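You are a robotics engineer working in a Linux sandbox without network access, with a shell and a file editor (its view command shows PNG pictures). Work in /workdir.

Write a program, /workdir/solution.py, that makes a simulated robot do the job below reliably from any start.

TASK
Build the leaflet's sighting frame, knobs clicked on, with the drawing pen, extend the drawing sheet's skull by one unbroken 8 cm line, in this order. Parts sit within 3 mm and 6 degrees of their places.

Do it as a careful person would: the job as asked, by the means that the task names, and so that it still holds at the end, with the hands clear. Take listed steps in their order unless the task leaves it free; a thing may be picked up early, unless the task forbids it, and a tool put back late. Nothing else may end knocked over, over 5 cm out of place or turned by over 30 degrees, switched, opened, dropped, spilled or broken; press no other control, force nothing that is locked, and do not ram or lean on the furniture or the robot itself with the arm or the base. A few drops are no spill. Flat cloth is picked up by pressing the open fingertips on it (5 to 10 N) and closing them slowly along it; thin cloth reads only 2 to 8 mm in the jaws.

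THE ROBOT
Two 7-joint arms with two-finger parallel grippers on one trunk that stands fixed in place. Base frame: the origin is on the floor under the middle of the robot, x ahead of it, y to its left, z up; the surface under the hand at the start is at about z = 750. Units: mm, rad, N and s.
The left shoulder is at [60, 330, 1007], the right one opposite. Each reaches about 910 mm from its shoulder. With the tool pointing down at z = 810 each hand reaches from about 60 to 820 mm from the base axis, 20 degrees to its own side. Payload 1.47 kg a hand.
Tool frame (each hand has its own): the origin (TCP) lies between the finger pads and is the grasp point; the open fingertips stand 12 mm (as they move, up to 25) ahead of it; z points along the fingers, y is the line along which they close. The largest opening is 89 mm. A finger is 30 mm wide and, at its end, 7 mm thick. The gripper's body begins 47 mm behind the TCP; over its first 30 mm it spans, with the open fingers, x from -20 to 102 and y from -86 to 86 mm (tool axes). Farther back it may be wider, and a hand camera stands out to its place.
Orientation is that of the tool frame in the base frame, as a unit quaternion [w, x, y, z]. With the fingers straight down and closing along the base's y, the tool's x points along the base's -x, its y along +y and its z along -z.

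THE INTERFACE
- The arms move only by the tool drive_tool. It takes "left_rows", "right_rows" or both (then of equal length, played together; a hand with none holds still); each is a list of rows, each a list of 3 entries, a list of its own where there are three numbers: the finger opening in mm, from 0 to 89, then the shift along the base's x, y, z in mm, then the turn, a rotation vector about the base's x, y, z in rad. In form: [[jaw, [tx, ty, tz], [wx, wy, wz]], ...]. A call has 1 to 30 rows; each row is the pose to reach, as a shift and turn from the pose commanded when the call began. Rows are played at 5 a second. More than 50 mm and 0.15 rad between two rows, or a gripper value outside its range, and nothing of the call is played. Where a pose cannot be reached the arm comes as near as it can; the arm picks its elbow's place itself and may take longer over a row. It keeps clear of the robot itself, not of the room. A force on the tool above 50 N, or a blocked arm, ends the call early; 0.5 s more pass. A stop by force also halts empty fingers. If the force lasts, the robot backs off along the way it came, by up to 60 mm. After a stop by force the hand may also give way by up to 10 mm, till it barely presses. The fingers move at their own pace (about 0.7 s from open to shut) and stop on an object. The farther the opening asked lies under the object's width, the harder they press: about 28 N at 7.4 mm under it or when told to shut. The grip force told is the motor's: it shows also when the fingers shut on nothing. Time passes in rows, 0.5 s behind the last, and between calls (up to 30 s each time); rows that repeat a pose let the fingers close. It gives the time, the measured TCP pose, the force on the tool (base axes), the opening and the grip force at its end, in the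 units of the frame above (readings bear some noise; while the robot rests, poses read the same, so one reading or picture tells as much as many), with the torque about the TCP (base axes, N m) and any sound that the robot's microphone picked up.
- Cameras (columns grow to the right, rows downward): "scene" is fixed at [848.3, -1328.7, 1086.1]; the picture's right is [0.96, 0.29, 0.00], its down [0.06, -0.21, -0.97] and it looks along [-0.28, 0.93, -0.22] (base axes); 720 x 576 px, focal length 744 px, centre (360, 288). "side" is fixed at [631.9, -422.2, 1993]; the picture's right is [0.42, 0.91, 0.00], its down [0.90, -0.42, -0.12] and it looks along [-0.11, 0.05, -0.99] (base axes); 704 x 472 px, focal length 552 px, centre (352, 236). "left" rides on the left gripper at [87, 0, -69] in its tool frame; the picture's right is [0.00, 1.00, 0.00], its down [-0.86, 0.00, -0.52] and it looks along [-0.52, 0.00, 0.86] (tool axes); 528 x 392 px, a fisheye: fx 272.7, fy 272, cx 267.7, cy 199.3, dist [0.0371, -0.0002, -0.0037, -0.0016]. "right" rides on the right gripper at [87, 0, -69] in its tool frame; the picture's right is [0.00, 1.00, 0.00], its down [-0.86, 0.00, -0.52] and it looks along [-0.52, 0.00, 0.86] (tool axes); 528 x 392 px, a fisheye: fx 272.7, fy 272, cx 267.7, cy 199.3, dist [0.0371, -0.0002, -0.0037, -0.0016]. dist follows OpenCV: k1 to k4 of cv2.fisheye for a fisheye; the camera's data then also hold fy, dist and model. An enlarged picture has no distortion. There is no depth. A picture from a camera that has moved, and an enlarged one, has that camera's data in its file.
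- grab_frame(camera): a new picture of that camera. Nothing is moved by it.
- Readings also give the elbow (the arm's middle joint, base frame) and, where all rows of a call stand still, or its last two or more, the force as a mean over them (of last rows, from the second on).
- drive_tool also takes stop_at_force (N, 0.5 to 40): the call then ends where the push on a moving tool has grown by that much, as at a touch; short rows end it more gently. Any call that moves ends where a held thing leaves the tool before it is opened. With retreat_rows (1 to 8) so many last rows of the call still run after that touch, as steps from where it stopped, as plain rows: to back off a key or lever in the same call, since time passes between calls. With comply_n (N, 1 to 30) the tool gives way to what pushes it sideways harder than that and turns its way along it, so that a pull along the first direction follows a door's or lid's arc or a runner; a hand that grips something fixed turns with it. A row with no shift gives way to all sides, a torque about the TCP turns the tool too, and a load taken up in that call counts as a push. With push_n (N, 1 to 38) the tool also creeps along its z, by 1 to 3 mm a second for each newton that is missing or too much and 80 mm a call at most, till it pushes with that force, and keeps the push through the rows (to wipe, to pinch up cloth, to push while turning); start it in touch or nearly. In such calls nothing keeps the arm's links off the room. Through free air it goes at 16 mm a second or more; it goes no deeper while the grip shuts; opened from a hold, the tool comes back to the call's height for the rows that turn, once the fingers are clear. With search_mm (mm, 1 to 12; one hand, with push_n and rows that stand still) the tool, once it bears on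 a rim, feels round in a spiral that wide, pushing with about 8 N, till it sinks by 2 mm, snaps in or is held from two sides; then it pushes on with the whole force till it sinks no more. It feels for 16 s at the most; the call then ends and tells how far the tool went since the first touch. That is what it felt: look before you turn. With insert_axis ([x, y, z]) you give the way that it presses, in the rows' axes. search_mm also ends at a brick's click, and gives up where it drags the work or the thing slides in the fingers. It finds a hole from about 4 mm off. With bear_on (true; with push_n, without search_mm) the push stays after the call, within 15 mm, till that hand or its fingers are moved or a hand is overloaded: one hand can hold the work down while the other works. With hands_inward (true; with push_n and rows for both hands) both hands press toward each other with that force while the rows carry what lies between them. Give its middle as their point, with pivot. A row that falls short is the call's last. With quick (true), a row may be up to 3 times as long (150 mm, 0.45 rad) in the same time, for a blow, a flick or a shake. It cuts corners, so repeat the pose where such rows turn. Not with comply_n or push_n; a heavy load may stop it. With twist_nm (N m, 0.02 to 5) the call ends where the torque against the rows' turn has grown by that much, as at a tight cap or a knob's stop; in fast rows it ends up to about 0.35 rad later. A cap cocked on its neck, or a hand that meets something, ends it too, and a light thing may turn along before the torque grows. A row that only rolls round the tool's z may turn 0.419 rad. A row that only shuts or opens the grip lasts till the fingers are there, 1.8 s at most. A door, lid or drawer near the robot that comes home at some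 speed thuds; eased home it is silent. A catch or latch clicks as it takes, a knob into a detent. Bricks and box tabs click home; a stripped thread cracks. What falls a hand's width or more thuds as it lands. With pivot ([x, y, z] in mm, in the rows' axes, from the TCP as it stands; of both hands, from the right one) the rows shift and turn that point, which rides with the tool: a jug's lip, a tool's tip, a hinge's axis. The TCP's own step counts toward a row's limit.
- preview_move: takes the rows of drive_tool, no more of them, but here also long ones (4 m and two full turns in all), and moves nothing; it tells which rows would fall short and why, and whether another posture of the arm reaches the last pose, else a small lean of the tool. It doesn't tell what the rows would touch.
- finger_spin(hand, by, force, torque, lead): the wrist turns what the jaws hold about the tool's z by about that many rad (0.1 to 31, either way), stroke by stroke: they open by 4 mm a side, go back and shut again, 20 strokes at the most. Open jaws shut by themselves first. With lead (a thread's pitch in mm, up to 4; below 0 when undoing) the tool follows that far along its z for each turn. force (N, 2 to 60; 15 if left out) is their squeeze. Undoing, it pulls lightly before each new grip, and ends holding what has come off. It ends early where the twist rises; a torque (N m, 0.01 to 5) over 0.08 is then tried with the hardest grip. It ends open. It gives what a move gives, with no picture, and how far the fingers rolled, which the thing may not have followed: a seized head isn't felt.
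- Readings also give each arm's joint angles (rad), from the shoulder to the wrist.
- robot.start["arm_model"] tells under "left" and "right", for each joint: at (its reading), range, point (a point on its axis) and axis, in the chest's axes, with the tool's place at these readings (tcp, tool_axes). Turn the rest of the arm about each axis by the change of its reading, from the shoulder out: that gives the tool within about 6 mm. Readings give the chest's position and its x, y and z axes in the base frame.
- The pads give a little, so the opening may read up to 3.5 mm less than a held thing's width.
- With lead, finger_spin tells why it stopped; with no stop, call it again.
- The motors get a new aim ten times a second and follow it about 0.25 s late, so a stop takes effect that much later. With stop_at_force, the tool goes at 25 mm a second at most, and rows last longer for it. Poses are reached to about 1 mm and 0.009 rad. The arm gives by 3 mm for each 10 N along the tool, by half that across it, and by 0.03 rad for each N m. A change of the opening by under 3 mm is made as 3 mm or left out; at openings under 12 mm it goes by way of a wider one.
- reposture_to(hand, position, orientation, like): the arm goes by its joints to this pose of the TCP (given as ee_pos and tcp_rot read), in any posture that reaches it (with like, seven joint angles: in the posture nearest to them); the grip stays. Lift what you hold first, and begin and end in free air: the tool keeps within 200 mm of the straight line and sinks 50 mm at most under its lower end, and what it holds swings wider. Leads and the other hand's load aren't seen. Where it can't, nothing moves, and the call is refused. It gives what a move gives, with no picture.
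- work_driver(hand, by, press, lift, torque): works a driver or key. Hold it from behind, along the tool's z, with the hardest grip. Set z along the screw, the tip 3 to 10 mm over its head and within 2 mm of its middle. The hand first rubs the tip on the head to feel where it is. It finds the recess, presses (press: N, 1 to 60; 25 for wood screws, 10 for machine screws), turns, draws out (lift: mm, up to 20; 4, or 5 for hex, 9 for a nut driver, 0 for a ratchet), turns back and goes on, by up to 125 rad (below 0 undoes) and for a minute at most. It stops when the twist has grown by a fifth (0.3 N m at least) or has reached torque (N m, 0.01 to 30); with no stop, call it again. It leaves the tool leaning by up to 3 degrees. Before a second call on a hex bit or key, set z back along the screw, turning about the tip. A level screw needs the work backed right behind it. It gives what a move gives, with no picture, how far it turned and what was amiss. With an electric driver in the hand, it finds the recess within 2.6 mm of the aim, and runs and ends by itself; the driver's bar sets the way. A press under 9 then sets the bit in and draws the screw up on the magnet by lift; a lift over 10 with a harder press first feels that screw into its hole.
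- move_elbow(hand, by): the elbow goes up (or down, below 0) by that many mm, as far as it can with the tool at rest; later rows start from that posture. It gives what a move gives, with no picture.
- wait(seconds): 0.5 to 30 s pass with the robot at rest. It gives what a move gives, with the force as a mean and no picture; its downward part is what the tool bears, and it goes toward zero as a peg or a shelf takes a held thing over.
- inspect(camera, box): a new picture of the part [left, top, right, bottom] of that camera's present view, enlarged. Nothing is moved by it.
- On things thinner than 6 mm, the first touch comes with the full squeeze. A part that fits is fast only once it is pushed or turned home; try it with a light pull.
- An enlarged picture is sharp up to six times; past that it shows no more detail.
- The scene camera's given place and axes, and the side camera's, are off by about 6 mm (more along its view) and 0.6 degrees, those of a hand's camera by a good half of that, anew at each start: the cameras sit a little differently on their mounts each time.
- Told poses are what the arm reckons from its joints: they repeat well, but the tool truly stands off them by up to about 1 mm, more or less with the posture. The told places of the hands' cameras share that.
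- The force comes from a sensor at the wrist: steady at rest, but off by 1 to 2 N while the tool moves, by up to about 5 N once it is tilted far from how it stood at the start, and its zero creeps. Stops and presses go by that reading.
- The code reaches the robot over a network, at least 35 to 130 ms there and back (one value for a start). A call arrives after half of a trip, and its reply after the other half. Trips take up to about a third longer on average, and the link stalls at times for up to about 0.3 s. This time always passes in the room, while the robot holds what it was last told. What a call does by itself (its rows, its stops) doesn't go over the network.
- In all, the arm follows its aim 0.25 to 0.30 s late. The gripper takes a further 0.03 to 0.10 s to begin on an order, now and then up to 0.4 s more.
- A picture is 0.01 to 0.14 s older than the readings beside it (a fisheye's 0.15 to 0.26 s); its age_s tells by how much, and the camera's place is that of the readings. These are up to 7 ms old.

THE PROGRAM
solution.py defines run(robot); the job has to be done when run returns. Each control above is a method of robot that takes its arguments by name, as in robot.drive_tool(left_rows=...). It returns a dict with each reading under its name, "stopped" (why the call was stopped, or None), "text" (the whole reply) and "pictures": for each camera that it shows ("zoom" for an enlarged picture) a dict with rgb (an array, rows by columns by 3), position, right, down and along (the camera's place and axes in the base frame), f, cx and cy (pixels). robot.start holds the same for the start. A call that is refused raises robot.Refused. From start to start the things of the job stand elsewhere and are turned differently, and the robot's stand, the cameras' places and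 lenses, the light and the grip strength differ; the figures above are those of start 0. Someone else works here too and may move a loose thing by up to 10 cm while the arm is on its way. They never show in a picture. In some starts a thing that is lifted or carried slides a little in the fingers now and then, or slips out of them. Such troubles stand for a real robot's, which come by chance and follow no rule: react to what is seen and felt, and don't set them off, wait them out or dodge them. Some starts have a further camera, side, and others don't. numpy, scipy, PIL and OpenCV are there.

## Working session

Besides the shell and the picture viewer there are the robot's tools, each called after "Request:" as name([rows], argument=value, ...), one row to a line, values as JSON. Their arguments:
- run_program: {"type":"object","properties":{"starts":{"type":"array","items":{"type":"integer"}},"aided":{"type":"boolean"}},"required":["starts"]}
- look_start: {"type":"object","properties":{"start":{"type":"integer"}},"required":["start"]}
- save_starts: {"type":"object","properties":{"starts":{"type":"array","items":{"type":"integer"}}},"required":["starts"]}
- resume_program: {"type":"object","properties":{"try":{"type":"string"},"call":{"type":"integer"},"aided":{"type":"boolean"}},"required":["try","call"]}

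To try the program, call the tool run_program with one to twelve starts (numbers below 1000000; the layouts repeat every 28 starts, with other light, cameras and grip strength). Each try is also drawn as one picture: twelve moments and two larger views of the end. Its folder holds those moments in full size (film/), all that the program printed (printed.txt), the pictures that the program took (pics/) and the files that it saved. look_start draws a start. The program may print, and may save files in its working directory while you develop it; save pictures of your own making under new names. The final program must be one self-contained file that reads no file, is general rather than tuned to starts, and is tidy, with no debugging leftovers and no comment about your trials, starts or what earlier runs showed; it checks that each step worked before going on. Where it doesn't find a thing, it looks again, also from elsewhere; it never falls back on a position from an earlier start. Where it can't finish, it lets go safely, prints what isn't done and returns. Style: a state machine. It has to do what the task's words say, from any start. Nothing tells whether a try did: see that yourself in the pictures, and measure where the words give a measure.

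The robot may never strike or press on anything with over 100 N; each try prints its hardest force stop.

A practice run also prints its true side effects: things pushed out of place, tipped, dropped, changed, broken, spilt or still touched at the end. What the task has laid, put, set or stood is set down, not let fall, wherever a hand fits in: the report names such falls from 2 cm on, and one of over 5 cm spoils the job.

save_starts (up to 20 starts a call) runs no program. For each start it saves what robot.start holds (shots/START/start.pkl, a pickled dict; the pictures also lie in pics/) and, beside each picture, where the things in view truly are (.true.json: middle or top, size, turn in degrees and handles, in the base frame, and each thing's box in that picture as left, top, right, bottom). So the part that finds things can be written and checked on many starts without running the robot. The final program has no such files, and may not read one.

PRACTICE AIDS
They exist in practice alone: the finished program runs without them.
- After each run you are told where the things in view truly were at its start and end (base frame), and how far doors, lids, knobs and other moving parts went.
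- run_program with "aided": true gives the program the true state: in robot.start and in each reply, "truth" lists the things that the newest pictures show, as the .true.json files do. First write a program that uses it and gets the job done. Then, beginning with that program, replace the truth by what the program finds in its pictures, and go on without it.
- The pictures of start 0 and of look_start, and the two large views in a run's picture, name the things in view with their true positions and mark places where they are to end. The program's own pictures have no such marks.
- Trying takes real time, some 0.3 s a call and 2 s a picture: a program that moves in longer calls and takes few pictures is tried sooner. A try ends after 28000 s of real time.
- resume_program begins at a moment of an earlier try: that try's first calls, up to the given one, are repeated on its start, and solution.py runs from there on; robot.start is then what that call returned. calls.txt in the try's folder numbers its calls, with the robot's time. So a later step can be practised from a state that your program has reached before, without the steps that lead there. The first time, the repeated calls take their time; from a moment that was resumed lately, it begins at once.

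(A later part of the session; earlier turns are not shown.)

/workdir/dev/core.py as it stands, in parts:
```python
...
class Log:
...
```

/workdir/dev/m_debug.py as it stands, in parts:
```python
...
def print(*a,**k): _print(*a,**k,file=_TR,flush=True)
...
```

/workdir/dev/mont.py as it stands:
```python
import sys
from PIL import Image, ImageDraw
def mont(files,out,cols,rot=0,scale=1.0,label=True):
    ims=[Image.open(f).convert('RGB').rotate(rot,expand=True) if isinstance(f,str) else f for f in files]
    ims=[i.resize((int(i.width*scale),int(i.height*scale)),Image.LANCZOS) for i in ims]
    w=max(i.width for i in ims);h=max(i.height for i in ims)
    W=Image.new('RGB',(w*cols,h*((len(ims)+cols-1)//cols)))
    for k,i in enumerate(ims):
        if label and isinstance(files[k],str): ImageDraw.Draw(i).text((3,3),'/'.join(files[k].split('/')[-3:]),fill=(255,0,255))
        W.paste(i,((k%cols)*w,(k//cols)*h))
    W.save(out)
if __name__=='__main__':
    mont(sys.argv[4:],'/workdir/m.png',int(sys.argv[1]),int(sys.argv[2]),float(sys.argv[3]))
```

```bash
cd /workdir; cat src/g_bench.py src/h_plan.py; cat dev/ed.py dev/build.py dev/m_debug.py
```

```text
# ---------------------------------------------------------------------------- the bench

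class Bench:
    """Where everything on the table is believed to be."""

    def __init__(self):
        self.table = Thing('table', None, [upright(1500, 1500, 30)], flat(0, 0, TABLE_Z - 30))
        self.shoulders = Thing('shoulders', None, [flat(60, y, 0) @ upright(70, 70, 330) for y in (-330, 330)],
                               flat(0, 0, TABLE_Z))
        self.board = Thing('board', plate_shape(180, 115, 18), [upright(180, 115, 18)])
        self.base = Thing('base', base_shape(), [upright(100, 75, 22)])
        self.leaflet = Thing('leaflet', leaflet_shape(), [
            upright(210, 97, 3), beam((0, -96, 0), (0, 40, 268), 16, 212), solid((-160, -40, 0), (160, 97, 200))])
        self.pen = drawing_pen()
        self.parts = [*kit(), self.pen]

    def things(self, *but):
        return [thing for thing in (self.table, self.shoulders, self.board, self.base, self.leaflet, *self.parts)
                if thing.pose is not None and thing not in but]

    def obstacles(self, *but):
        return np.array([thing.pose @ box for thing in self.things(*but) for box in thing.solids])

    def screens(self, *but):
        """The things that may hide something from a camera."""
        return [(thing.pose, thing.shape) for thing in self.things(*but) if thing.shape]

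    def covers(self, plate, point):
        return np.all(np.abs(apply(inverse(plate.pose), point)[:2]) < np.diag(plate.solids[0])[:2])

    def level(self, point):
        """The height of the table, board or base at a point."""
        return TABLE_Z + max([0, *(2 * plate.solids[0][2, 2] for plate in (self.board, self.base)
                                   if self.covers(plate, point))])

    def move(self, plate, T):
        """Note where a large thing is, together with the parts that are on it."""
        for part in self.parts:
            if part.pose is not None and plate.pose is not None and self.covers(plate, part.pose[:3, 3]):
                part.pose = T @ inverse(plate.pose) @ part.pose
        plate.pose = T

    def seat(self, part):
        return self.base.pose @ pose(part.seat)

    def free_spots(self, part):
        """Points of the bare table with room round them, the roomiest and nearest first."""
        reach = part.size
        others = self.obstacles(part, self.table)
        spots = [np.array([x, y, TABLE_Z]) for x in range(290, 531, 40) for y in range(-420, 501, 40)]
        rooms = [gaps(pose(spot) @ upright(reach, reach, 150), others).min() for spot in spots]
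        ranked = sorted((norm(spot - part.pose[:3, 3]) - 8 * room, k)
                        for k, (spot, room) in enumerate(zip(spots, rooms)) if room > 15)
        found = []
        for _, k in ranked:
            if all(norm(spots[k] - other) > 100 for other in found):
                found.append(spots[k])
        return found[:5]


def corners(thing, T=None):
    signs = np.stack(np.meshgrid(*[(-1, 1)] * 3), -1).reshape(-1, 3)
    return np.concatenate([apply((thing.pose if T is None else T) @ box, signs) for box in thing.solids])


def pivot(part, T):
    """A level frame in the middle of a part that is in the pose T."""
    return pose(apply(T, part.middle))


def is_near(part, T, distance):
    """Whether a part is in the pose T, give or take its symmetry, `distance` and 5 degrees."""
    apart = inverse(T) @ part.pose
    twist = 0 if part.turns == ROUND else wrap(yaw_of(apart), 2 * np.pi / part.turns)
    offset = (apply(apart, part.middle) - part.middle) * (1, 1, 0.75)
    return norm(offset) < distance and max(lean_of(apart), abs(twist)) < np.radians(5)


def hidden_share(part, T, slant, others):
    """How much of a part in the pose T other things hide from a slanted view."""
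    points = corners(part, T)
    eye = points.mean(0) + 280 * unit(UP + slant)
    return np.mean([shape.hides(apply(inverse(P), points), apply(inverse(P), eye)) for P, shape in others])


def slid_poses(part, tool, T):
    """Where a part that was held in the pose T may have slid and swung to, with how far that is."""
    closing, pads = tool[:3, 1], apply(tool, (0, 0, 12))
    down = closing * closing[2] - UP
    torque = np.cross(apply(T, part.middle) - pads, down) @ closing
    swings = np.sign(torque) * np.array([0, 0.1, 0.2, 0.32, 0.45] if abs(torque) > 8 else [0])
    return [(shifted(pose(pads, swing * closing) @ shifted(T, -pads), slide * down), slide + 40 * abs(swing))
            for swing in swings for slide in (0, 5, 10, 15, 20)]


SEARCH_REACH = 150.0


def guess_poses(shot, part, spot, bench):
    """The poses round a spot of the table in which a picture is most likely to show a part."""
    guesses = [bench.board.pose @ pose(part.slot), bench.seat(part)] if part.slot else []
    for rest in part.rests:
        upright_and_round = part.turns == ROUND and rest is STANDING
        yaws = np.arange(0, 2 * np.pi, 7 if upright_and_round else min(0.3, 5 / part.size))
        for T in search_outline(shot, part.shape, pose(spot + 9 * UP) @ rest, SEARCH_REACH, yaws, 1.5):
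            ray = apply(T, part.middle) - shot.eye
            guesses.append(shifted(T, ray / ray[2] * (bench.level(apply(T, part.middle)) - TABLE_Z - 9)))
    taken = [apply(other.pose, other.middle) for other in bench.parts if other.pose is not None]
    fits = [fit_shape([(shot, part.shape)], T, ON_A_TOP, pivot(part, T), bench.screens()) for T in guesses
            if all(norm(apply(T, part.middle) - point) > 12 for point in taken)]
    return [fit.pose for fit in sorted(fits, key=lambda fit: -fit.evidence)[:3] if fit.evidence > 0.25]


def square(centre, half):
    return centre + half * np.array([(1, 1, 0), (1, -1, 0), (-1, 1, 0), (-1, -1, 0)])


def best_fit(shots, shape, guesses, prior, others=()):
    fits = [fit_shape([(shot, shape) for shot in shots], T, prior, others=others) for T in guesses]
    return max(fits, key=lambda fit: fit.support)


# ---------------------------------------------------------------------------- planning

JAW_PLAY = 14.0         # how much wider than a part the jaws open to take it
TIGHT_PLAY = 8.0        # the same for a part that lies, and for letting go
WIDE_OPEN = 88.0
HOVER = 22.0            # how far over the frame a part is held while it is lined up
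RISE = 70.0             # how far over a part the hand stops to look at it


def strain(arm, T, rise, opening, obstacles):
    """How awkward it is to come straight down to T from `rise` over it; infinite if impossible."""
    hand = T @ hand_solids(opening)
    if gaps(hand, obstacles).min() < 0.5:
        return np.inf
    postures = []
    for dz in (rise, 0):
        postures.append(arm.model.solve(raised(T, dz)))
        if postures[-1] is None:
            return np.inf
    path = [flat(0, 0, dz) @ hand for dz in np.arange(15, rise + 15, 15)]
    room = gaps(np.concatenate([*path, arm.model.solids(postures[-1], opening)]), obstacles)
    if room.min() < 0.5:
        return np.inf
    return (2 * np.exp(-room / 8).sum() + 3 * np.exp(-min(map(arm.model.margin, postures)) / 0.15)
            + 0.03 * norm(turn_between(arm.aim, T)))


def turned_poses(T, turns):
    return [T @ pose(turn=UP * 2 * np.pi * k / turns) for k in range(turns)]


def easiest(arm, poses, grip, rise, opening, obstacles):
    """Of several poses of a part, the one that is easiest to come down to, with its strain."""
    strains = [strain(arm, T @ grip, rise, opening, obstacles) for T in poses]
    return poses[np.argmin(strains)], min(strains)


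def outlook(arm, point, distance, obstacles, slant=(0, 0, 0), bearing=(0.1, 0, 0)):
    """A tool pose from which the camera looks down at a point, or None.

    `slant` moves the camera off the vertical; `bearing` turns the point off the picture's middle.
    """
    inward = unit((arm.shoulder - point) * (1, 1, 0))
    for lean in np.arange(0, 1.3, 0.25):
        back = unit(UP + slant + lean * inward)
        camera = pose(point + distance * back, np.pi * unit(np.cross(UP + back, (0, 1, 0))))
        poses = [T @ inverse(pose(turn=bearing)) for T in turned_poses(camera, 8)]
        T, cost = easiest(arm, poses, inverse(arm.mount), 0, WIDE_OPEN, obstacles)
        if cost < 1.5:
            return T @ inverse(arm.mount)
    return None


def within_reach(arm, T):
    """The posture for T, drawn toward the shoulder as far as it takes to be reached."""
    inward = unit((arm.shoulder - T[:3, 3]) * (1, 1, 0))
    postures = (arm.model.solve(shifted(T, distance * inward)) for distance in range(0, 200, 20))
    return next((joints for joints in postures if joints is not None), None)


def find_route(arm, goal, obstacles):
    """Two postures: the hand goes straight to the first, by the joints to the second, then
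    straight to the goal."""
    carried = np.array([*hand_solids(max(arm.opening, arm.jaw)), *arm.load()])

    def straight_is_clear(end, posture):
        via = arm.model.forward(posture)[0]
        steps = np.linspace(end, via, 2 + int(norm((via - end)[:3, 3]) / 15))
        needed = np.minimum(gaps(end @ carried, obstacles) - 1, 8)
        return np.all(gaps([T @ carried for T in steps], obstacles) >= needed)

    for z in np.arange(min(arm.aim[2, 3], goal[2, 3]), 1250, 20):
        first, second = (within_reach(arm, at_height(T, max(z, T[2, 3]))) for T in (arm.aim, goal))
        first = arm.joints if first is None else first
        if second is None:
            continue
        swept = [box for q in np.linspace(first, second, 40)
                 for box in (*arm.model.solids(q, 0)[-2:], *arm.model.forward(q)[0] @ carried)]
        if gaps(swept, obstacles).min() > 20 and straight_is_clear(arm.aim, first) and straight_is_clear(goal, second):
            return first, second
    raise Trouble(f'there is no free way for the {arm.side} arm')


# ---------------------------------------------------------------------------- choosing a grip

@dataclass
class Way:
    """How a part gets from where it is to where it goes next."""
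    starts: list                    # its equivalent poses; once an arm is chosen, the best alone
    grip: np.ndarray                # the tool in its frame
    width: float
    play: float
    cost: float
    arm: Arm = None
    end: np.ndarray = None
    purpose: str = 'lay'            # or 'seat', or 'draw'


def stands(part):
    return lean_of(part.pose) < 0.35


def low_grip(point, depth, width, yaw, pitch, roll):
    """A tool pose with `point` between the pads, whose lowest corners reach `depth` under it."""
    slope = abs(np.sin(pitch))
    aside = max(0.0, 15 - depth / (2 * slope + 1e-6))
    behind = (depth - (16 - aside) * slope) / np.cos(pitch)
    return hand_down(point, yaw, pitch, roll) @ pose((np.sign(pitch) * aside, 0, behind - fingertip(width)))


def lying_picks(part, T, pitches=(0.0, 0.15, -0.15, 0.35, -0.35, 0.6, -0.6, 0.85, 1.1)):
    """Grips across a part that lies in the pose T."""
    half, axes = np.diag(part.solids[0])[:3], T[:3, :3].T
    across, upward = sorted(np.delete([0, 1, 2], np.argmax(half + UP)), key=lambda k: abs(axes[k, 2]))
    closing, rolls = axes[across], (0.0,)
    if part.turns == ROUND:
        closing, rolls = unit(np.cross(axes[2], UP)), (0.0, 0.08, -0.08, 0.15, -0.15)
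    found, width = [], 2 * half[across]
    for (rank, hold), way, pitch, roll in product(enumerate(part.holds), (closing, -closing), pitches, rolls):
        depth = half[upward] - 1.2 - abs(roll) * (width / 2 + TIGHT_PLAY / 2 + 7.5)
        tool = low_grip(apply(T, hold), depth, width, np.arctan2(-way[0], way[1]), pitch, roll + np.arcsin(way[2]))
        found.append(Way([T], inverse(T) @ tool, width, TIGHT_PLAY, 0.2 * rank + 0.8 * abs(pitch) + 5 * abs(roll)))
    return found


def picks(part):
    if not stands(part):
        return lying_picks(part, part.pose)
    poses = turned_poses(part.pose, part.turns)
    return [Way(poses, grip, part.width, JAW_PLAY, 0.1 * rank) for rank, grip in enumerate(part.grips)]


def reachable(ways, arms, obstacles):
    """The picks that an arm can make, the easiest first.  The first arm is preferred."""
    found = []
    for (rank, arm), way in product(enumerate(arms), ways):
        start, cost = easiest(arm, way.starts, way.grip, RISE, way.width + way.play, obstacles)
        if cost < np.inf:
            found.append(replace(way, starts=[start], arm=arm, cost=way.cost + cost + 0.3 * rank))
    return sorted(found, key=lambda way: way.cost)


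def best_way(ways, ends, rise, obstacles):
    """Of the reachable picks, the best that also reaches one of the poses `ends`; else None."""
    best = None
    for way in ways if ends else ():
        if best and way.cost > best.cost - 0.3:
            break
        end, cost = easiest(way.arm, ends, way.grip, rise, way.width + TIGHT_PLAY, obstacles)
        if way.cost + cost < (best.cost if best else np.inf):
            best = replace(way, end=end, cost=way.cost + cost)
    return best


def poses_on(spots, part, T):
    """A part over each spot of the table, turned all ways, lying or standing as in the pose T."""
    lowest = corners(part, T)[:, 2].min()
    centred = shifted(T, [*-apply(T, part.middle)[:2], -lowest])
    return [flat(*spot, yaw) @ centred for spot in spots for yaw in np.arange(8) * np.pi / 4]


def plan_way(bench, part, arms):
    """A way to a part's seat; else one that stands it up; else one to where that can be done."""
    obstacles = bench.obstacles(part)
    ways = reachable(picks(part), arms, obstacles)
    if stands(part) or part.height > 50:
        seats = turned_poses(raised(bench.seat(part), part.fall), part.turns)
        way = best_way(ways, seats, lift_off(part), obstacles)
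        if way:
            return replace(way, purpose='seat')
    spots = bench.free_spots(part)
    way = best_way(ways, poses_on(spots, part, STANDING), RISE, obstacles)
    if way is None:
        ends = [T for T in poses_on(spots, part, part.pose) if reachable(steepest(part, T), arms, obstacles)]
        way = best_way(ways, ends, RISE, obstacles)
    return way


def steepest(part, T):
    """The picks of a lying part that come most nearly from its top."""
    return [way for way in lying_picks(part, T, (1.1,)) if way.grip[2, 2] < 0][:1]


def lift_off(part):
    """How far the hand rises from a part's seat to be clear of the frame."""
    return max(60, part.entry + HOVER - part.fall)


# ---------------------------------------------------------------------------- the line

LINE_LENGTH = 82.5      # with a little to spare, and 1 mm of it on the sketch


def writing_poses(T, point):
    """The pen, which lies as in the pose T, stood upright on a point and turned all ways."""
    axis = T[:3, 2]
    stood = pose(turn=unit(np.cross(axis, UP)) * np.arccos(axis[2])) @ shifted(T, -T[:3, 3])
    return [flat(*point, yaw) @ stood for yaw in np.arange(24) * np.pi / 12]


def plan_pen_way(bench, arms, home, drawn):
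    """A grip on the pen that can write with it, or once that is done put it back at `home`."""
    pen, obstacles = bench.pen, bench.obstacles(bench.pen)
    ways = reachable(picks(pen), arms, obstacles)
    if drawn:
        return best_way(ways, turned_poses(home, 36), RISE, obstacles)
    way = best_way(ways, writing_poses(pen.pose, np.r_[home[:2, 3], SHEET_Z]), 30, obstacles)
    return way and replace(way, purpose='draw')


def plan_lines(sketch, view):
    """Lines that carry on a sketch's loose end over blank paper, the least bent first."""
    end, heading = loose_end(sketch)
    start, lines = end - heading, []
    for bend in sorted(np.arange(-1.2, 1.21, 0.2), key=abs):
        finish = start + apply(pose(turn=UP * bend), LINE_LENGTH * heading)
        crosses = norm(strip(start, finish, 8, 0.2)[::5, :1] - sketch[::4]).min() < 3
        if not crosses and not view.at(view.no_paper, strip(start, finish, -8, 8)).any():
            lines.append((start, finish))
    return lines


def plan_stroke(arm, lying_pose, lines, obstacles):
    """The best of the lines and the pen's pose at its start; None if none can be drawn.

    The pen is drawn nearly along the jaws' closing line: across it, it would swivel in the pads.
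    """
    grip, best, least = inverse(arm.held), None, np.inf
    for rank, (start, end) in enumerate(lines):
        for T in writing_poses(lying_pose, start):
            askew = norm(np.cross((T @ grip)[:3, 1], unit(end - start)))
            cost = 0.2 * rank + askew
            if askew < 0.4 and cost < least:
                cost += sum(strain(arm, shifted(T, way) @ grip, 30, arm.opening, obstacles) for way in (0, end - start))
                if cost < least:
                    best, least = ((start, end), T), cost
    return best


def sub(p,a,b,new):
    p='/workdir/src/'+p; s=open(p).read(); i=s.index(a); j=s.index(b,i) if b else len(s)
    open(p,'w').write(s[:i]+new+s[j:])
def rep(p,a,b):
    p='/workdir/src/'+p; s=open(p).read(); assert s.count(a)==1,(s.count(a),a)
    open(p,'w').write(s.replace(a,b))
import glob,sys,re
src=''.join(open(f).read() for f in sorted(glob.glob('/workdir/src/*.py')))
if sys.argv[1:]:
    job=src[src.index("class Job"):]; states=sorted(set(re.findall(r"self\.(\w+)(?=[\s,)\]]|$)",job,re.M))&set(re.findall(r"\n    def (\w+)\(self\):",job))-{"arm","way"})
    src+='\n_STATES=%r\n'%' '.join(states)
for f in sys.argv[1:]:
    if f[0]=='@':
        import pickle,base64,os
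        run,call,*goto=f[1:].split(':'); dd=f'/workdir/runs/{run}'; dd=dd if os.path.isdir(dd) else sorted(glob.glob(dd+'*'))[0]
        d=pickle.load(open(dd+'/log.pkl','rb')); snap=d['snaps'][int(call)][0]
        src+='\n_RESUME=%r\n_GOTO=%r\n'%(base64.b64encode(pickle.dumps((d['start'],snap,int(call)))),goto and goto[0]); print('resume',os.path.basename(dd),call,pickle.loads(snap)['state'])
    else: src+='\n'+open(f).read()
open('/workdir/solution.py','w').write(src.rstrip()+'\n')
compile(src,'solution.py','exec')


# ======== dev only: tracing
import pickle as _pk, traceback as _tb
import builtins as _b
_print=_b.print; _TR=open('trace.txt','w') if __name__!='solution' else None
def print(*a,**k): _print(*a,**k,file=_TR,flush=True)
_FITS=[]; _N=[0]; _JOB=[None]; _TRUTH={}
_fit0=fit_shape
def _r(v,n=1): return '['+' '.join(f'{x:.{n}f}' for x in np.ravel(v))+']'
def _name(shape):
    j=_JOB[0]
    for t in (j.bench.board,j.bench.base,j.bench.leaflet,*j.bench.parts,*[v for v in vars(j.bench).values() if isinstance(v,Thing)]):
        if t.shape is shape: return t.name
    return 'hand' if shape.on_hand else '?'
def fit_shape(views,guess,prior,frame=None,others=()):
    f=_fit0(views,guess,prior,frame,others)
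    F=guess if frame is None else frame
    d=inverse(F)@f.pose@inverse(guess)@F
    nm=_name(views[0][1])
    if __import__('sys')._getframe(1).f_code.co_name not in('guess_poses',) and __import__('sys')._getframe(2).f_code.co_name not in('guess_poses','best_fit') or f.support>0.55: print(f'      fit#{len(_FITS)} {nm} s={f.support:.2f}/{f.in_view:.1f} d={_r(d[:3,3])} r={_r(1000*turn_between(np.eye(4),d),0)} at={_r(f.pose[:3,3])}')
    _FITS.append(dict(name=nm,state=getattr(_JOB[0],'_st',''),guess=guess,prior=prior,frame=frame,pose=f.pose,support=f.support,
        others=[(T,_name(s)) for T,s in others],shots=[getattr(s,'_id',None) for s,_ in views]))
    return f
_SHOTS=[]; _Q=[{}]
_shot0=Arm._shot
def _shot(self,picture):
    s=_shot0(self,picture); s._id=len(_SHOTS)
    _SHOTS.append(({**picture,'rgb':cv2.imencode('.png',np.asarray(picture['rgb'],np.uint8))[1]},s.camera,s.tool,s.opening,_N[0],getattr(_JOB[0],'_st','')))
    return s
Arm._shot=_shot
class _Spy:
    def __init__(s,r): s._r=r; s.start=r.start; s.Refused=r.Refused
    def __getattr__(s,name):
        fn=getattr(s._r,name)
        def call(**k):
            try: out=fn(**k)
            except Exception as e:
                print('    REFUSED',name,str(e)[:300]); raise
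            _N[0]+=1
            for t in out.get('truth',[]) or []: _TRUTH[(t['name'],tuple(t['centre']))]=(_N[0],t)
            if name not in('inspect','grab_frame'):
                sw=__import__('sys')._getframe(3).f_code.co_name in('swing','go','set_jaw') or __import__('sys')._getframe(4).f_code.co_name=='go'; sw=sw and not out['stopped'] and not out.get('heard')
                side=k.get('hand') or ('left' if 'left_rows' in k else 'right' if 'right_rows' in k else _JOB[0].arm.side)
                opt={a:b for a,b in k.items() if a not in('left_rows','right_rows','hand','position','orientation','like')}
                extra={a:b for a,b in out.items() if not a.startswith(('left','right','chest','stopped')) and a not in('text','pictures','stopped','time_s','truth')}
                rows=k.get(side+'_rows')
                what=f'{name[:5]} {side[0]}'+(f' n{len(rows)} j{rows[-1][0]:.0f} {_r(rows[-1][1])}' if rows else '')
                if not sw: print(f'    {_N[0]} t{out["time_s"]:.0f} {what} {opt or ""} -> {_r(out[side+"_ee_pos"])} F{_r(out[side+"_contact_force"])} w{out[side+"_gripper_width"]} g{out[side+"_gripper_force"]:.0f} {(out["stopped"] or "")[:110].replace('the force on the tool changed by as much as was asked','FORCE').split('; the comm')[0]} {extra or ""}')
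                if name=='reposture_to' and np.abs(_Q[0].get(side,0)-np.array(k['like'])).max()>0.7: print('      drift was',_r(_Q[0].get(side,0)-np.array(k['like']),2))
                _Q[0][side]=np.array(out[side+'_joint angles'])
                if name=='reposture_to' and np.abs(np.array(out[side+'_joint angles'])-k['like']).max()>0.25: print('      posture differs',_r(out[side+'_joint angles'],2),_r(k['like'],2))
            return out
        return call
def _wrap(name):
    fn=getattr(Job,name)
    def w(self,*a,**k):
        self._st=name+' '+(self.part.name if self.part else '')
        print('  ==',self._st,'@%d'%_N[0]); _SNAPS.setdefault(_N[0],[]).append(_snap(self,name))
        try: return fn(self,*a,**k)
        except Trouble as e:
            print('  !! TROUBLE',e); _EV.append(f'{_N[0]}:{e}'); raise
    w.__name__=name
    setattr(Job,name,w)
_EV=[]; _SNAPS={}; _START=[None]
def _things(job): b=job.bench; return [b.board,b.base,b.leaflet,*b.parts]
def _strip(r): return {k:({c:{a:b for a,b in p.items() if a!='rgb'} for c,p in v.items()} if k=='pictures' else v) for k,v in r.items() if k not in('text','truth')}
def _blank(start):
    for c in('left','right'): start['pictures'][c]['rgb']=np.zeros((392,528,3),np.uint8)
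    return start
def _plain(job,v):
    if isinstance(v,Thing): return ('@thing',_things(job).index(v))
    if isinstance(v,Arm): return ('@arm',v.side)
    if isinstance(v,Way): return ('@way',{k:_plain(job,x) for k,x in vars(v).items()})
    if isinstance(v,list): return [_plain(job,x) for x in v]
    return v
def _rich(job,v):
    if isinstance(v,tuple) and v and isinstance(v[0],str) and v[0].startswith('@'):
        if v[0]=='@thing': return _things(job)[v[1]]
        if v[0]=='@arm': return job._arms[v[1]]
        return Way(**{k:_rich(job,x) for k,x in v[1].items()})
    if isinstance(v,list): return [_rich(job,x) for x in v]
    return v
def _snap(job,state):
    return _pk.dumps(dict(state=state,job={k:_plain(job,v) for k,v in vars(job).items() if k not in('robot','bench','_arms') and not isinstance(v,TopView)},
        things=[{k:v for k,v in vars(t).items() if k in('pose','done','last_seen')} for t in _things(job)],
        arms={a.side:{k:(_strip(v) if k=='reply' else _plain(job,v)) for k,v in vars(a).items() if k not in('robot','model','lens')} for a in job.arms}))
def _restore(job,d):
    job._arms={a.side:a for a in job.arms}
    for t,v in zip(_things(job),d['things']): vars(t).update(v)
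    for side,v in d['arms'].items(): vars(job._arms[side]).update({k:_rich(job,x) for k,x in v.items()})
    vars(job).update({k:_rich(job,v) for k,v in d['job'].items()})
    first=Job.calibrate
    def once(self):
        Job.calibrate=first; return getattr(self,globals().get('_GOTO') or d['state'])
    Job.calibrate=once
import re as _re, inspect as _in
for _n,_f in list(vars(Job).items()):
    if callable(_f) and _n in _STATES.split(): _wrap(_n)
def run(robot):
    spy=_Spy(robot)
    if '_RESUME' in globals():
        import base64; spy.start,d,_N[0]=_pk.loads(base64.b64decode(_RESUME)); _blank(spy.start)
    _START[0]=_strip(spy.start); job=Job(spy); _JOB[0]=job
    if '_RESUME' in globals(): _restore(job,_pk.loads(d))
    if '_hook' in globals(): _hook(job)
    try: job.run()
    except Trouble: pass
    except Exception: print(_tb.format_exc()[-900:]); _EV.append('CRASH '+_tb.format_exc()[-300:])
    finally:
        _pk.dump(dict(fits=_FITS,shots=_SHOTS,truth=_TRUTH,snaps=_SNAPS,start=_START[0]),open('log.pkl','wb'))
        _TR.close(); _print('SUMMARY seated',sum(p.done for p in job.bench.parts),'calls',_N[0],'events',_EV)
```

```bash
cd /workdir; cat dev/core.py dev/pl dev/vf.py dev/top.py; ls runs | tail -20; for s in 3 4 9 10 12 13; do echo == $s; grep -n "TROUBLE" runs/026_start$s*/trace.txt | head -20; done
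```

```text
import glob
_src=''.join(open(f).read() for f in sorted(glob.glob('/workdir/src/*.py')))
open('/workdir/dev/_built.py','w').write(_src)
exec(compile(_src,'/workdir/dev/_built.py','exec'))
np.set_printoptions(precision=3,suppress=True,linewidth=170)
from PIL import Image
def overlay(shot,items,gamma=0.7,scale=1,others=()):
    im=(255*(shot.rgb/255)**gamma).astype(np.uint8)
    im=cv2.resize(im,None,fx=scale,fy=scale,interpolation=cv2.INTER_CUBIC)
    for T,shape,col in items:
        P,_,_=shape.edges(apply(inverse(T),shot.eye)); P=apply(T,P)
        if not shape.on_hand: P=P[shot.sees(P,others)]
        for u,v in (shot.project(P)+.5)*scale-.5:
            if abs(u)<5000 and abs(v)<5000: cv2.circle(im,(int(u*16),int(v*16)),16,col,-1,cv2.LINE_AA,4)
    return Image.fromarray(im)
import pickle,sys,os,json
sys.path.insert(0,'/workdir/dev'); sys.path.insert(0,'/workdir')
from mont import mont
def load(s,run='012'):
    log,T=pickle.load(open(f'/workdir/runs/{run}_start{s}/log.pkl','rb'))
    return [(tag,Shot(p,c,t,o)) for tag,p,c,t,o in log],T
def tp(T,n): return [flat(*t['centre'],np.radians(t['yaw'] or 0)) for k,t in sorted(T.items()) if t['name']==n]
H={'grooved post':82,'bottom rail':10,'top rail':5,'grid pane':52,'peep sight':24,'post knob':10,'sight rod':36.5,'sight sleeve':20,'frame base':11,'frame board':14}
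def rundir(r):
    return sorted(glob.glob(f'/workdir/runs/{r}*'))[0] if not os.path.isdir(f'/workdir/runs/{r}') else f'/workdir/runs/{r}'
class Log:
    def __init__(s,r):
        d=pickle.load(open(rundir(r)+'/log.pkl','rb')); s.fits=d['fits']; s.raw=d['shots']; s.truth=d['truth']; s.d=d
        b=Bench(); s.shape={t.name:t.shape for t in (*[v for v in vars(b).values() if isinstance(v,Thing)],*b.parts)}
    def shot(s,i):
        p,c,t,o=s.raw[i][:4]; return Shot({**p,'rgb':cv2.imdecode(p['rgb'],1)},c,t,o)
    def refit(s,i,shape=None,prior=None):
        f=s.fits[i]
        return fit_shape([(s.shot(k),shape or s.shape[f['name']]) for k in f['shots']],f['guess'],f['prior'] if prior is None else prior,f['frame'],[(T,s.shape[n]) for T,n in f['others'] if n in s.shape])
    def view(s,i,scale=1.2,gamma=.7):
        f=s.fits[i]; out=[]
        for k in f['shots']:
            im=overlay(s.shot(k),[(f['pose'],s.shape[f['name']],(0,255,0))],gamma,scale,[(T,s.shape[n]) for T,n in f['others'] if n in s.shape])
            ImageDraw.Draw(im).text((3,3),f"{i} {f['name']} {f['support']:.2f} {f['state']}",fill=(255,0,255)); out.append(im)
        return out
from PIL import ImageDraw
def job_at(run,call):
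    """offline Job restored from a snapshot"""
    L=Log(run); g=globals()
    txt=open('/workdir/dev/m_debug.py').read()
    exec(txt[txt.index('def _things(job)'):txt.index('import re as _re')],g)
    class R: start=_blank(L.d['start']); Refused=KeyError
    job=Job(R); keep=Job.calibrate; _restore(job,pickle.loads(L.d['snaps'][call][0])); Job.calibrate=keep
    return job,L
def why(arm,T,opening,bench,*but):
    q=arm.model.solve(T); out=['posture',None if q is None else q.round(2)]
    sol=list(T@hand_solids(opening)) if q is None else arm.model.solids(q,opening)
    for t in bench.things(*but):
        g=[gaps(b,[t.pose@x for x in t.solids]).min() for b in sol]
        if min(g)<15: out.append((t.name,int(np.argmin(g)),round(min(g),1)))
    return out
#!/bin/bash
# pl run [from-regex]  : printed log without blank lines
f=$(ls -d /workdir/runs/$1* | head -1); [ -d /workdir/runs/$1 ] && f=/workdir/runs/$1
if [ -n "$2" ]; then sed -n "/$2/,\$p" $f/trace.txt; else cat $f/trace.txt; fi | grep -v '^\s*$' | sed -e "s/'stop_at_force'/sf/; s/ hand): /) /; s/stopped in row/STOP/; s/  */ /g" | cut -c1-${3:-190}
# vf.py run scale cols ids...   (id = fit number, or sN for a plain shot)
exec(open('/workdir/dev/core.py').read())
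L=Log(sys.argv[1]); sc=float(sys.argv[2]); ims=[]
for a in sys.argv[4:]:
    if '/' in a: r,a=a.split('/'); L=Log(r)
    ims+=[overlay(L.shot(int(a[1:])),[],.7,sc)] if a[0]=='s' else L.view(int(a),sc)
mont(ims,'/workdir/m.png',int(sys.argv[3]))
# top.py run x y reach px_per_mm shots...  -> rectified top views (x up, y left)
exec(open('/workdir/dev/core.py').read())
def top(shot,x,y,reach,k,marks=()):
    v=TopView(shot,(x,y),reach,1/k); c,seen=v.colours(SHEET_Z)
    c=np.clip((c/np.percentile(c[seen].mean(1),80)-0.45)/0.6,0,1)*255
    im=np.ascontiguousarray(c.transpose(1,0,2)[::-1,::-1].astype(np.uint8)); n=v.half
    px=lambda X,Y:(int(round(n-(Y-y)*k)),int(round(n-(X-x)*k)))
    for X in range(int(x-reach)//20*20,int(x+reach)+1,20):
        cv2.putText(im,str(X),(0,px(X,0)[1]),0,.35,(255,0,0)); cv2.line(im,(0,px(X,0)[1]),(30,px(X,0)[1]),(255,0,0))
    for Y in range(int(y-reach)//20*20,int(y+reach)+1,20):
        cv2.putText(im,str(Y),(px(0,Y)[0],10),0,.35,(255,0,0)); cv2.line(im,(px(0,Y)[0],0),(px(0,Y)[0],20),(255,0,0))
    for m in marks: cv2.circle(im,px(*m[:2]),2,(0,160,0),1)
    return Image.fromarray(im)
if __name__=='__main__':
    L=Log(sys.argv[1]); x,y,r,k=map(float,sys.argv[2:6])
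    mont([top(L.shot(int(i)),x,y,r,k) for i in sys.argv[6:]],'/workdir/m.png',2)
015_start0
016_start0
017_start0
018_start0
019_start0
020_start1
020_start5
020_start6
020_start7
021_start2
022_start2
023_start1
024_start1
025_start1
026_start10
026_start12
026_start13
026_start3
026_start4
026_start9
== 3
58:  !! TROUBLE the post slipped out of the fingers
213:  !! TROUBLE the grid pane is not in the jaws as it was
328:  !! TROUBLE there is no way to take the knob
356:  !! TROUBLE there is no way to take the knob
384:  !! TROUBLE there is no way to take the knob
412:  !! TROUBLE there is no way to take the knob
441:  !! TROUBLE there is no way to take the knob
470:  !! TROUBLE there is no way to take the knob
498:  !! TROUBLE there is no way to take the knob
526:  !! TROUBLE there is no way to take the knob
554:  !! TROUBLE there is no way to take the knob
== 4
155:  !! TROUBLE the grid pane is not in the jaws as it was
204:  !! TROUBLE the grid pane is not in the jaws as it was
253:  !! TROUBLE the grid pane is not in the jaws as it was
302:  !! TROUBLE the grid pane is not in the jaws as it was
351:  !! TROUBLE the grid pane is not in the jaws as it was
400:  !! TROUBLE the grid pane is not in the jaws as it was
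449:  !! TROUBLE the grid pane is not in the jaws as it was
498:  !! TROUBLE the grid pane is not in the jaws as it was
547:  !! TROUBLE the grid pane is not in the jaws as it was
== 9
126:  !! TROUBLE the grid pane slipped out of the fingers
== 10
338:  !! TROUBLE there is no way to take the drawing pen
== 12
309:  !! TROUBLE the peep sight slipped out of the fingers
338:  !! TROUBLE there is no way to take the peep sight
729:  !! TROUBLE the peep sight slipped out of the fingers
959:  !! TROUBLE the peep sight is not where it was
989:  !! TROUBLE there is no way to take the peep sight
1018:  !! TROUBLE there is no way to take the peep sight
1094:  !! TROUBLE there is no way to take the peep sight
1323:  !! TROUBLE the peep sight is not where it was
1409:  !! TROUBLE the peep sight is not where it was
== 13
```

```bash
cd /workdir; export OMP_NUM_THREADS=1 OPENBLAS_NUM_THREADS=1; sed -n 120,160p runs/026_start4/trace.txt | cut -c1-170; echo; sed -n 105,135p runs/026_start9/trace.txt | cut -c1-200
```

```text
  == approach grid pane @94
      fit#67 grid pane s=0.56/0.8 d=[-0.1 -0.1 0.1] r=[27 1 -1] at=[460.8 269.9 754.1]
  == grasp grid pane @98
    100 t166 drive r n2 j18 [49.7 -3.5 -30.0]  -> [459.3 255.1 895.3] F[-0.1 -0.6 0.3] w17.6 g0  
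    101 t168 drive r n4 j18 [0.0 0.0 -40.0] {'stop_at_force': 4} -> [459.5 255.1 855.2] F[-0.5 -0.1 0.1] w17.6 g0  
    103 t171 drive r n3 j0 [0.0 0.0 30.0]  -> [459.1 254.8 885.9] F[-0.4 -0.4 -0.8] w3.5 g26  
  == use grid pane @103
  == carry grid pane @103
  == align grid pane @110
      fit#68 grid pane s=0.33/0.7 d=[-0.7 -0.2 -0.4] r=[1 1 0] at=[431.4 -184.6 940.2]
      fit#69 grid pane s=0.33/0.7 d=[0.5 -0.2 -5.2] r=[1 2 0] at=[431.4 -184.7 940.1]
      fit#70 grid pane s=0.33/0.7 d=[1.7 -0.2 -9.9] r=[1 4 0] at=[431.3 -184.9 940.0]
      fit#71 grid pane s=0.22/0.7 d=[-2.2 -0.1 -2.2] r=[1 -9 1] at=[432.0 -181.6 926.4]
      fit#72 grid pane s=0.20/0.7 d=[1.3 -0.1 -0.7] r=[1 51 0] at=[429.3 -192.3 921.8]
      fit#73 grid pane s=0.33/0.7 d=[-1.8 -0.2 -0.5] r=[1 95 0] at=[431.5 -184.1 940.3]
      fit#74 grid pane s=0.33/0.7 d=[-1.1 -0.2 -5.3] r=[1 97 0] at=[431.5 -184.3 940.2]
      fit#75 grid pane s=0.33/0.7 d=[-0.4 -0.2 -10.2] r=[1 99 0] at=[431.4 -184.4 940.1]
      fit#76 grid pane s=0.24/0.6 d=[-5.4 -0.1 -7.6] r=[1 -57 1] at=[436.6 -163.0 930.1]
      fit#77 grid pane s=0.20/0.7 d=[2.2 -0.1 4.2] r=[1 10 1] at=[432.2 -180.7 915.7]
      fit#78 grid pane s=0.33/0.7 d=[-2.9 -0.2 -0.5] r=[1 190 0] at=[431.6 -183.6 940.3]
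      fit#79 grid pane s=0.29/0.7 d=[-3.2 -0.2 -5.6] r=[1 109 0] at=[433.8 -174.7 939.2]
      fit#80 grid pane s=0.23/0.7 d=[-3.4 -0.1 -4.4] r=[0 -57 1] at=[438.0 -157.2 933.1]
      fit#81 grid pane s=0.21/0.7 d=[-4.8 -0.1 -2.6] r=[1 -41 1] at=[437.9 -157.9 926.0]
      fit#82 grid pane s=0.22/0.7 d=[-5.0 -0.2 -1.7] r=[1 -68 1] at=[438.8 -154.5 920.2]
      fit#83 grid pane s=0.28/0.6 d=[-2.5 -0.1 -7.7] r=[0 38 0] at=[438.1 -156.7 947.1]
      fit#84 grid pane s=0.24/0.6 d=[-3.1 -0.0 -7.2] r=[0 -10 0] at=[439.3 -151.5 942.1]
      fit#85 grid pane s=0.22/0.7 d=[-5.1 -0.1 -4.4] r=[1 9 0] at=[439.2 -152.2 933.6]
      fit#86 grid pane s=0.22/0.7 d=[-5.4 -0.1 -3.4] r=[1 -31 0] at=[440.3 -147.8 928.2]
      fit#87 grid pane s=0.21/0.7 d=[-5.8 -0.2 -3.8] r=[1 -27 1] at=[440.5 -147.7 923.4]
      fit#88 grid pane s=0.24/0.6 d=[-4.3 0.0 -4.3] r=[0 50 -0] at=[440.6 -145.7 945.6]
      fit#89 grid pane s=0.19/0.6 d=[-6.1 -0.0 0.2] r=[0 4 0] at=[441.9 -140.7 936.9]
      fit#90 grid pane s=0.20/0.6 d=[-5.6 -0.0 -4.4] r=[0 25 -0] at=[441.5 -142.4 935.9]
      fit#91 grid pane s=0.19/0.7 d=[-5.5 -0.1 -0.6] r=[1 -59 0] at=[443.6 -134.4 929.6]
      fit#92 grid pane s=0.19/0.7 d=[-5.8 -0.1 -2.6] r=[1 -39 0] at=[443.3 -135.5 925.9]
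      fit#93 grid pane s=0.32/0.4 d=[0.1 -0.1 -0.0] r=[0 5 1] at=[431.4 -185.2 940.3]
  !! TROUBLE the grid pane is not in the jaws as it was
Setback: the grid pane is not in the jaws as it was
  == recover grid pane @112
    113 t186 drive r n1 j0 [0.0 0.0 0.0]  -> [434.2 -170.5 1041.5] F[-0.1 -0.4 -0.5] w3.5 g26  
  == survey grid pane @113
      fit#94 board s=0.83/1.0 d=[0.4 0.0 -0.4] r=[-0 -0 -0] at=[374.9 190.5 749.6]

      fit#62 bottom rail s=0.41/0.9 d=[-5.0 -0.1 1.4] r=[0 115 -1] at=[408.1 -133.7 902.7]
      fit#63 bottom rail s=0.41/0.9 d=[-3.8 -0.1 -3.4] r=[0 96 -1] at=[408.0 -132.7 903.0]
      fit#64 bottom rail s=0.73/0.5 d=[-0.5 0.0 0.9] r=[1 -3 -0] at=[405.0 -114.1 940.0]
      fit#65 base s=0.65/0.3 d=[-0.2 0.2 -0.1] r=[0 0 0] at=[357.7 -121.2 749.9]
    88 t120 drive r n2 j0 [0.4 -0.4 -19.3]  -> [410.9 -156.8 956.9] F[0.2 0.1 -0.4] w14.1 g28  
  == insert bottom rail @88
    89 t126 drive r n28 j0 [0.0 0.0 -138.0] {'stop_at_force': 5} -> [411.1 -157.1 818.6] F[-0.2 0.1 -0.1] w14.1 g27  
  == release bottom rail @89
    91 t130 drive r n8 j22 [0.0 0.0 158.0]  -> [411.0 -156.6 976.5] F[0.3 0.3 -0.3] w22.0 g0  
  == check bottom rail @91
      fit#66 bottom rail s=0.88/0.5 d=[-0.6 -1.4 1.7] r=[-8 -2 2] at=[404.6 -115.9 773.7]
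  == choose bottom rail @93
  == approach grid pane @100
      fit#67 grid pane s=0.54/0.8 d=[-0.5 -1.2 -0.1] r=[-30 -0 -1] at=[458.6 309.4 753.9]
  == grasp grid pane @106
    108 t158 drive l n2 j18 [51.3 -2.5 -30.1]  -> [460.0 324.4 895.9] F[0.1 0.5 0.4] w17.7 g0  
    109 t160 drive l n4 j18 [0.0 0.0 -40.0] {'stop_at_force': 4} -> [459.6 324.3 856.1] F[0.0 0.3 0.4] w17.7 g0  
    111 t163 drive l n3 j0 [0.0 0.0 30.0]  -> [459.0 324.2 886.4] F[0.1 0.6 -0.3] w3.6 g26  
  == use grid pane @111
  == carry grid pane @111
    113 t166 drive l n7 j0 [24.7 -242.0 40.9]  -> [491.5 154.8 1017.4] F[-0.3 0.6 -0.2] w0.0 g22 stopped in row 6 (left hand): the held thing left the tool {'heard': 'thud'}
  !! TROUBLE the grid pane slipped out of the fingers
Setback: the grid pane slipped out of the fingers
  == recover grid pane @113
    115 t168 drive l n1 j8 [0.0 0.0 0.0]  -> [491.3 154.7 1017.6] F[0.0 0.6 -0.1] w8.0 g0  
  == survey grid pane @116
      fit#68 board s=0.78/1.0 d=[-0.5 -0.4 -0.3] r=[-0 0 -1] at=[373.7 228.6 749.7]
      fit#69 board s=0.54/0.9 d=[0.3 -0.8 -0.5] r=[0 0 -13] at=[286.3 230.8 749.5]
      fit#70 board s=0.56/1.0 d=[-0.9 0.5 -0.1] r=[0 0 -2] at=[371.6 178.0 749.9]
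      fit#71 board s=0.58/1.0 d=[0.3 1.0 -0.0] r=[-0 0 -12] at=[339.1 230.8 750.0]
      fit#72 board s=0.77/1.0 d=[-0.4 -0.4 -0.0] r=[-0 0 -1] at=[373.7 228.5 750.0]
```

```bash
cd /workdir; export OMP_NUM_THREADS=1 OPENBLAS_NUM_THREADS=1; python dev/vf.py 026_start4 1.4 2 93 67
```

```text
(no output)
```

View /workdir/m.png

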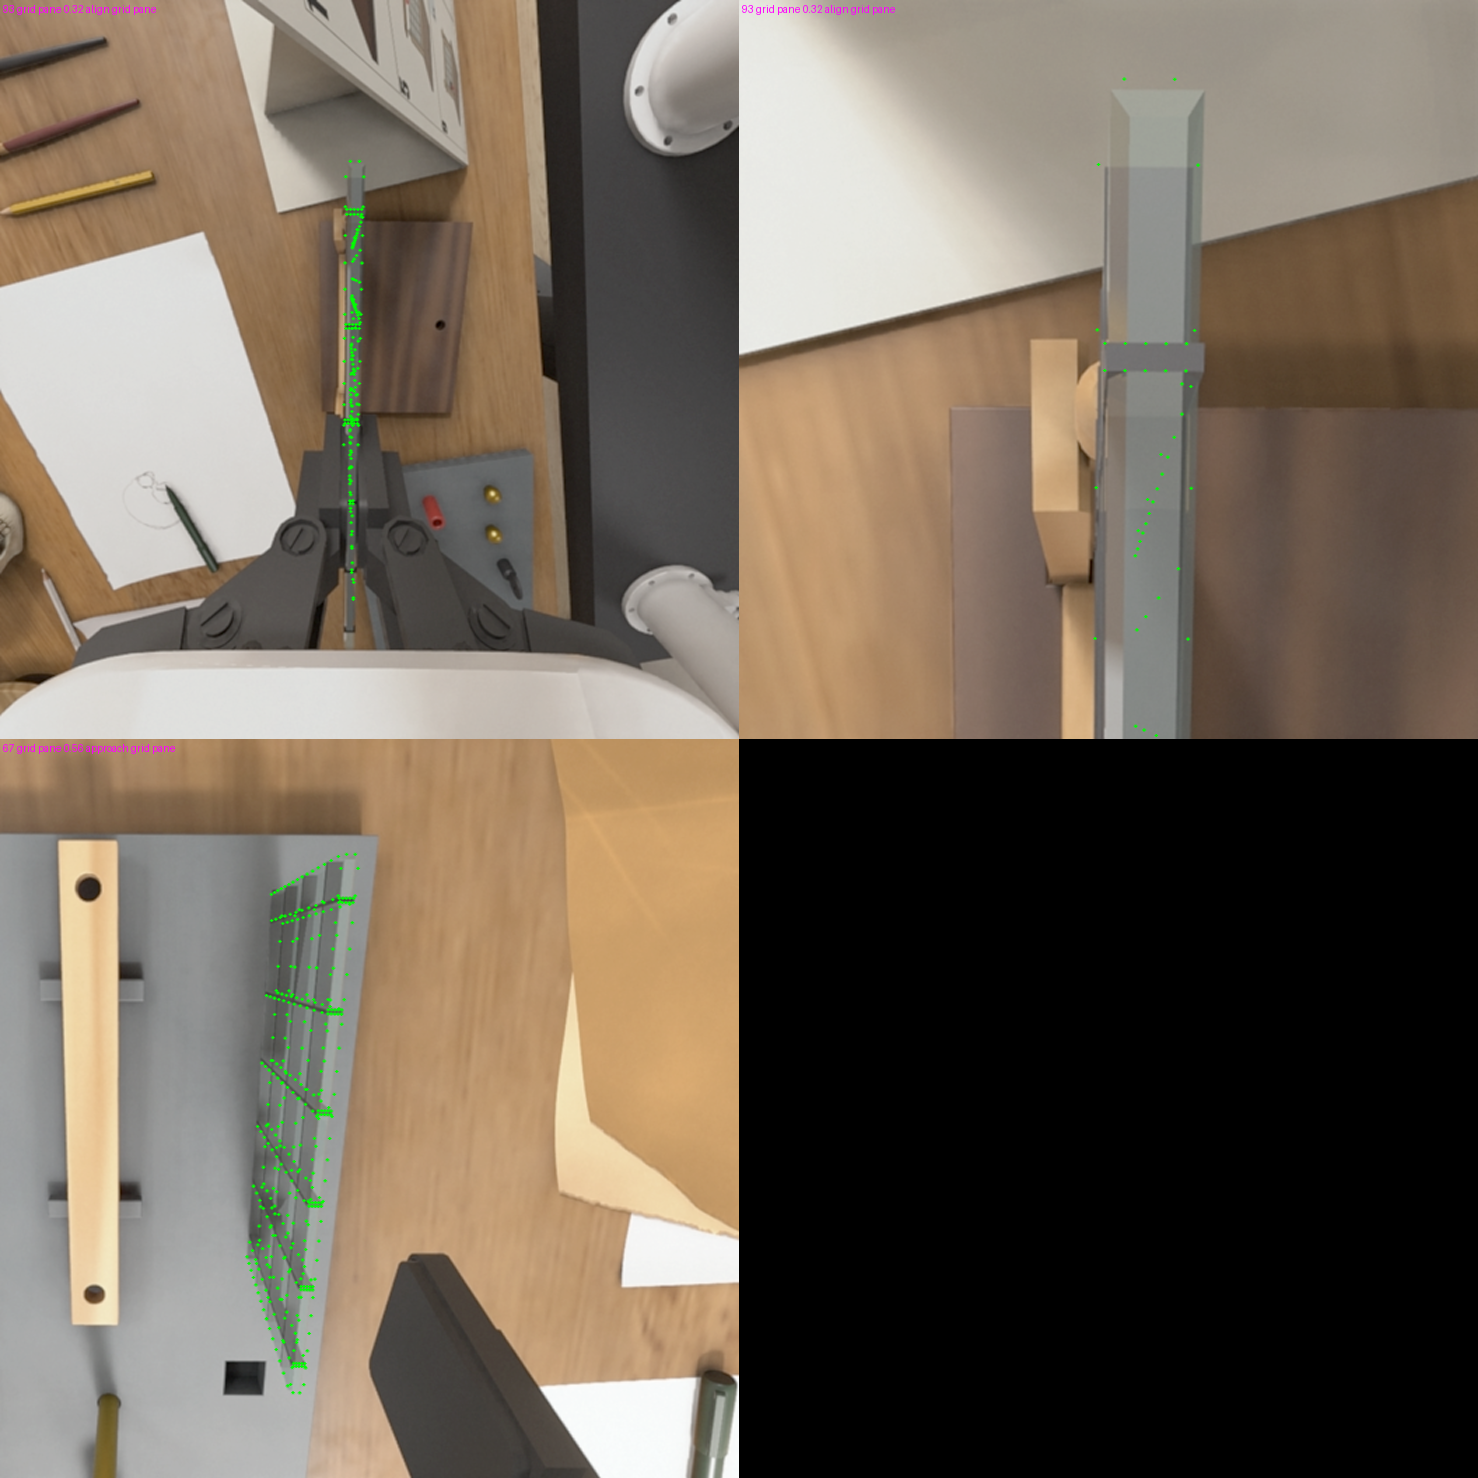

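```bash
cd /workdir; export OMP_NUM_THREADS=1 OPENBLAS_NUM_THREADS=1; ls runs/026_start9 runs/026_start9/film; sed -n 136,200p runs/026_start9/trace.txt | grep -v "board s=\|base s=\|leaflet s=" | cut -c1-150 | head -40; python - <<'E'
exec(open('/workdir/dev/core.py').read())
L=Log('026_start9')
print([(i,r[4],r[5][:6]) for i,r in enumerate(L.raw) if r[4]>113][:30])
E
```

```text
runs/026_start9:
calls.txt
film
film.png
log.pkl
pics
printed.txt
solution.py
trace.txt

runs/026_start9/film:
00_0s.png
01_30s.png
02_46s.png
03_68s.png
04_93s.png
05_118s.png
06_142s.png
07_176s.png
08_224s.png
09_284s.png
10_334s.png
11_400s.png
  == choose grid pane @131
  == search grid pane @131
      fit#89 grid pane s=0.21/0.8 d=[0.5 0.5 -0.0] r=[0 -0 -22] at=[355.6 73.5 769.9]
      fit#96 grid pane s=0.28/0.6 d=[0.2 -0.3 0.1] r=[-0 -0 -15] at=[440.6 88.1 752.1]
      fit#97 grid pane s=0.21/0.8 d=[-0.6 -2.4 -0.0] r=[0 -0 2] at=[444.6 111.3 769.8]
      fit#98 grid pane s=0.40/0.6 d=[6.0 0.4 0.0] r=[-0 1 8] at=[401.2 -110.3 791.9]
      fit#99 grid pane s=0.26/0.6 d=[1.2 -1.3 -0.1] r=[0 -1 -18] at=[402.4 -111.6 791.8]
      fit#100 grid pane s=0.29/0.6 d=[0.7 -0.6 4.7] r=[1 0 -11] at=[401.8 -110.8 796.6]
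      fit#125 grid pane s=0.24/1.0 d=[-0.3 3.3 -0.0] r=[-0 0 -11] at=[401.3 -110.1 791.9]
      fit#150 grid pane s=0.20/0.7 d=[-0.2 0.6 -0.0] r=[0 -0 4] at=[382.1 100.0 770.1]
      fit#157 grid pane s=0.33/0.8 d=[0.2 -1.7 -0.2] r=[-0 3 -0] at=[461.9 303.3 753.7]
      fit#158 grid pane s=0.15/0.8 d=[-0.2 0.2 0.2] r=[-0 1 0] at=[461.7 303.5 754.0]
      fit#159 grid pane s=0.34/0.9 d=[-0.6 -0.1 1.7] r=[3 22 -10] at=[460.2 303.4 755.4]
      fit#166 grid pane s=0.20/0.7 d=[0.3 0.5 -0.1] r=[0 -0 -3] at=[509.1 77.6 769.8]
      fit#167 grid pane s=0.74/0.7 d=[2.0 3.9 -0.1] r=[-0 -2 -0] at=[459.5 313.8 753.9]
      fit#173 grid pane s=0.67/0.7 d=[0.1 -0.0 0.0] r=[0 -2 -0] at=[459.7 313.8 753.9]
      fit#174 grid pane s=0.20/0.9 d=[0.1 -0.1 0.1] r=[-0 0 2] at=[359.0 333.5 770.2]
      fit#175 grid pane s=0.32/0.7 d=[0.0 -0.1 -0.1] r=[-0 -1 -0] at=[459.7 313.7 753.8]
      fit#176 grid pane s=0.35/0.7 d=[-0.0 -0.9 3.8] r=[-10 -2 -0] at=[459.8 312.4 757.7]
      posture differs [-0.64 -0.02 -0.27 1.57 0.05 1.56 1.63] [-0.92 -0.02 0.00 1.57 0.06 1.55 1.62]
The grid pane cannot be found.
  == give_up grid pane @254
Not done: grid pane, top rail, knob, knob, sight rod, sight sleeve, peep sight, drawing pen
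[(22, 121, 'survey'), (23, 131, 'survey'), (24, 142, 'search'), (25, 143, 'search'), (26, 146, 'search'), (27, 147, 'search'), (28, 148, 'search'), (29, 149, 'search'), (30, 151, 'search'), (31, 153, 'search'), (32, 157, 'search'), (33, 159, 'search'), (34, 164, 'search'), (35, 165, 'search'), (36, 169, 'search'), (37, 188, 'search'), (38, 193, 'search'), (39, 198, 'search'), (40, 199, 'search'), (41, 202, 'search'), (42, 203, 'search'), (43, 205, 'search'), (44, 207, 'search'), (45, 208, 'search'), (46, 225, 'search'), (47, 226, 'search'), (48, 227, 'search'), (49, 229, 'search'), (50, 231, 'search'), (51, 235, 'search')]
```

```bash
cd /workdir; export OMP_NUM_THREADS=1 OPENBLAS_NUM_THREADS=1; python dev/vf.py 026_start9 1.25 2 s22 s23 s24 96
```

```text
(no output)
```

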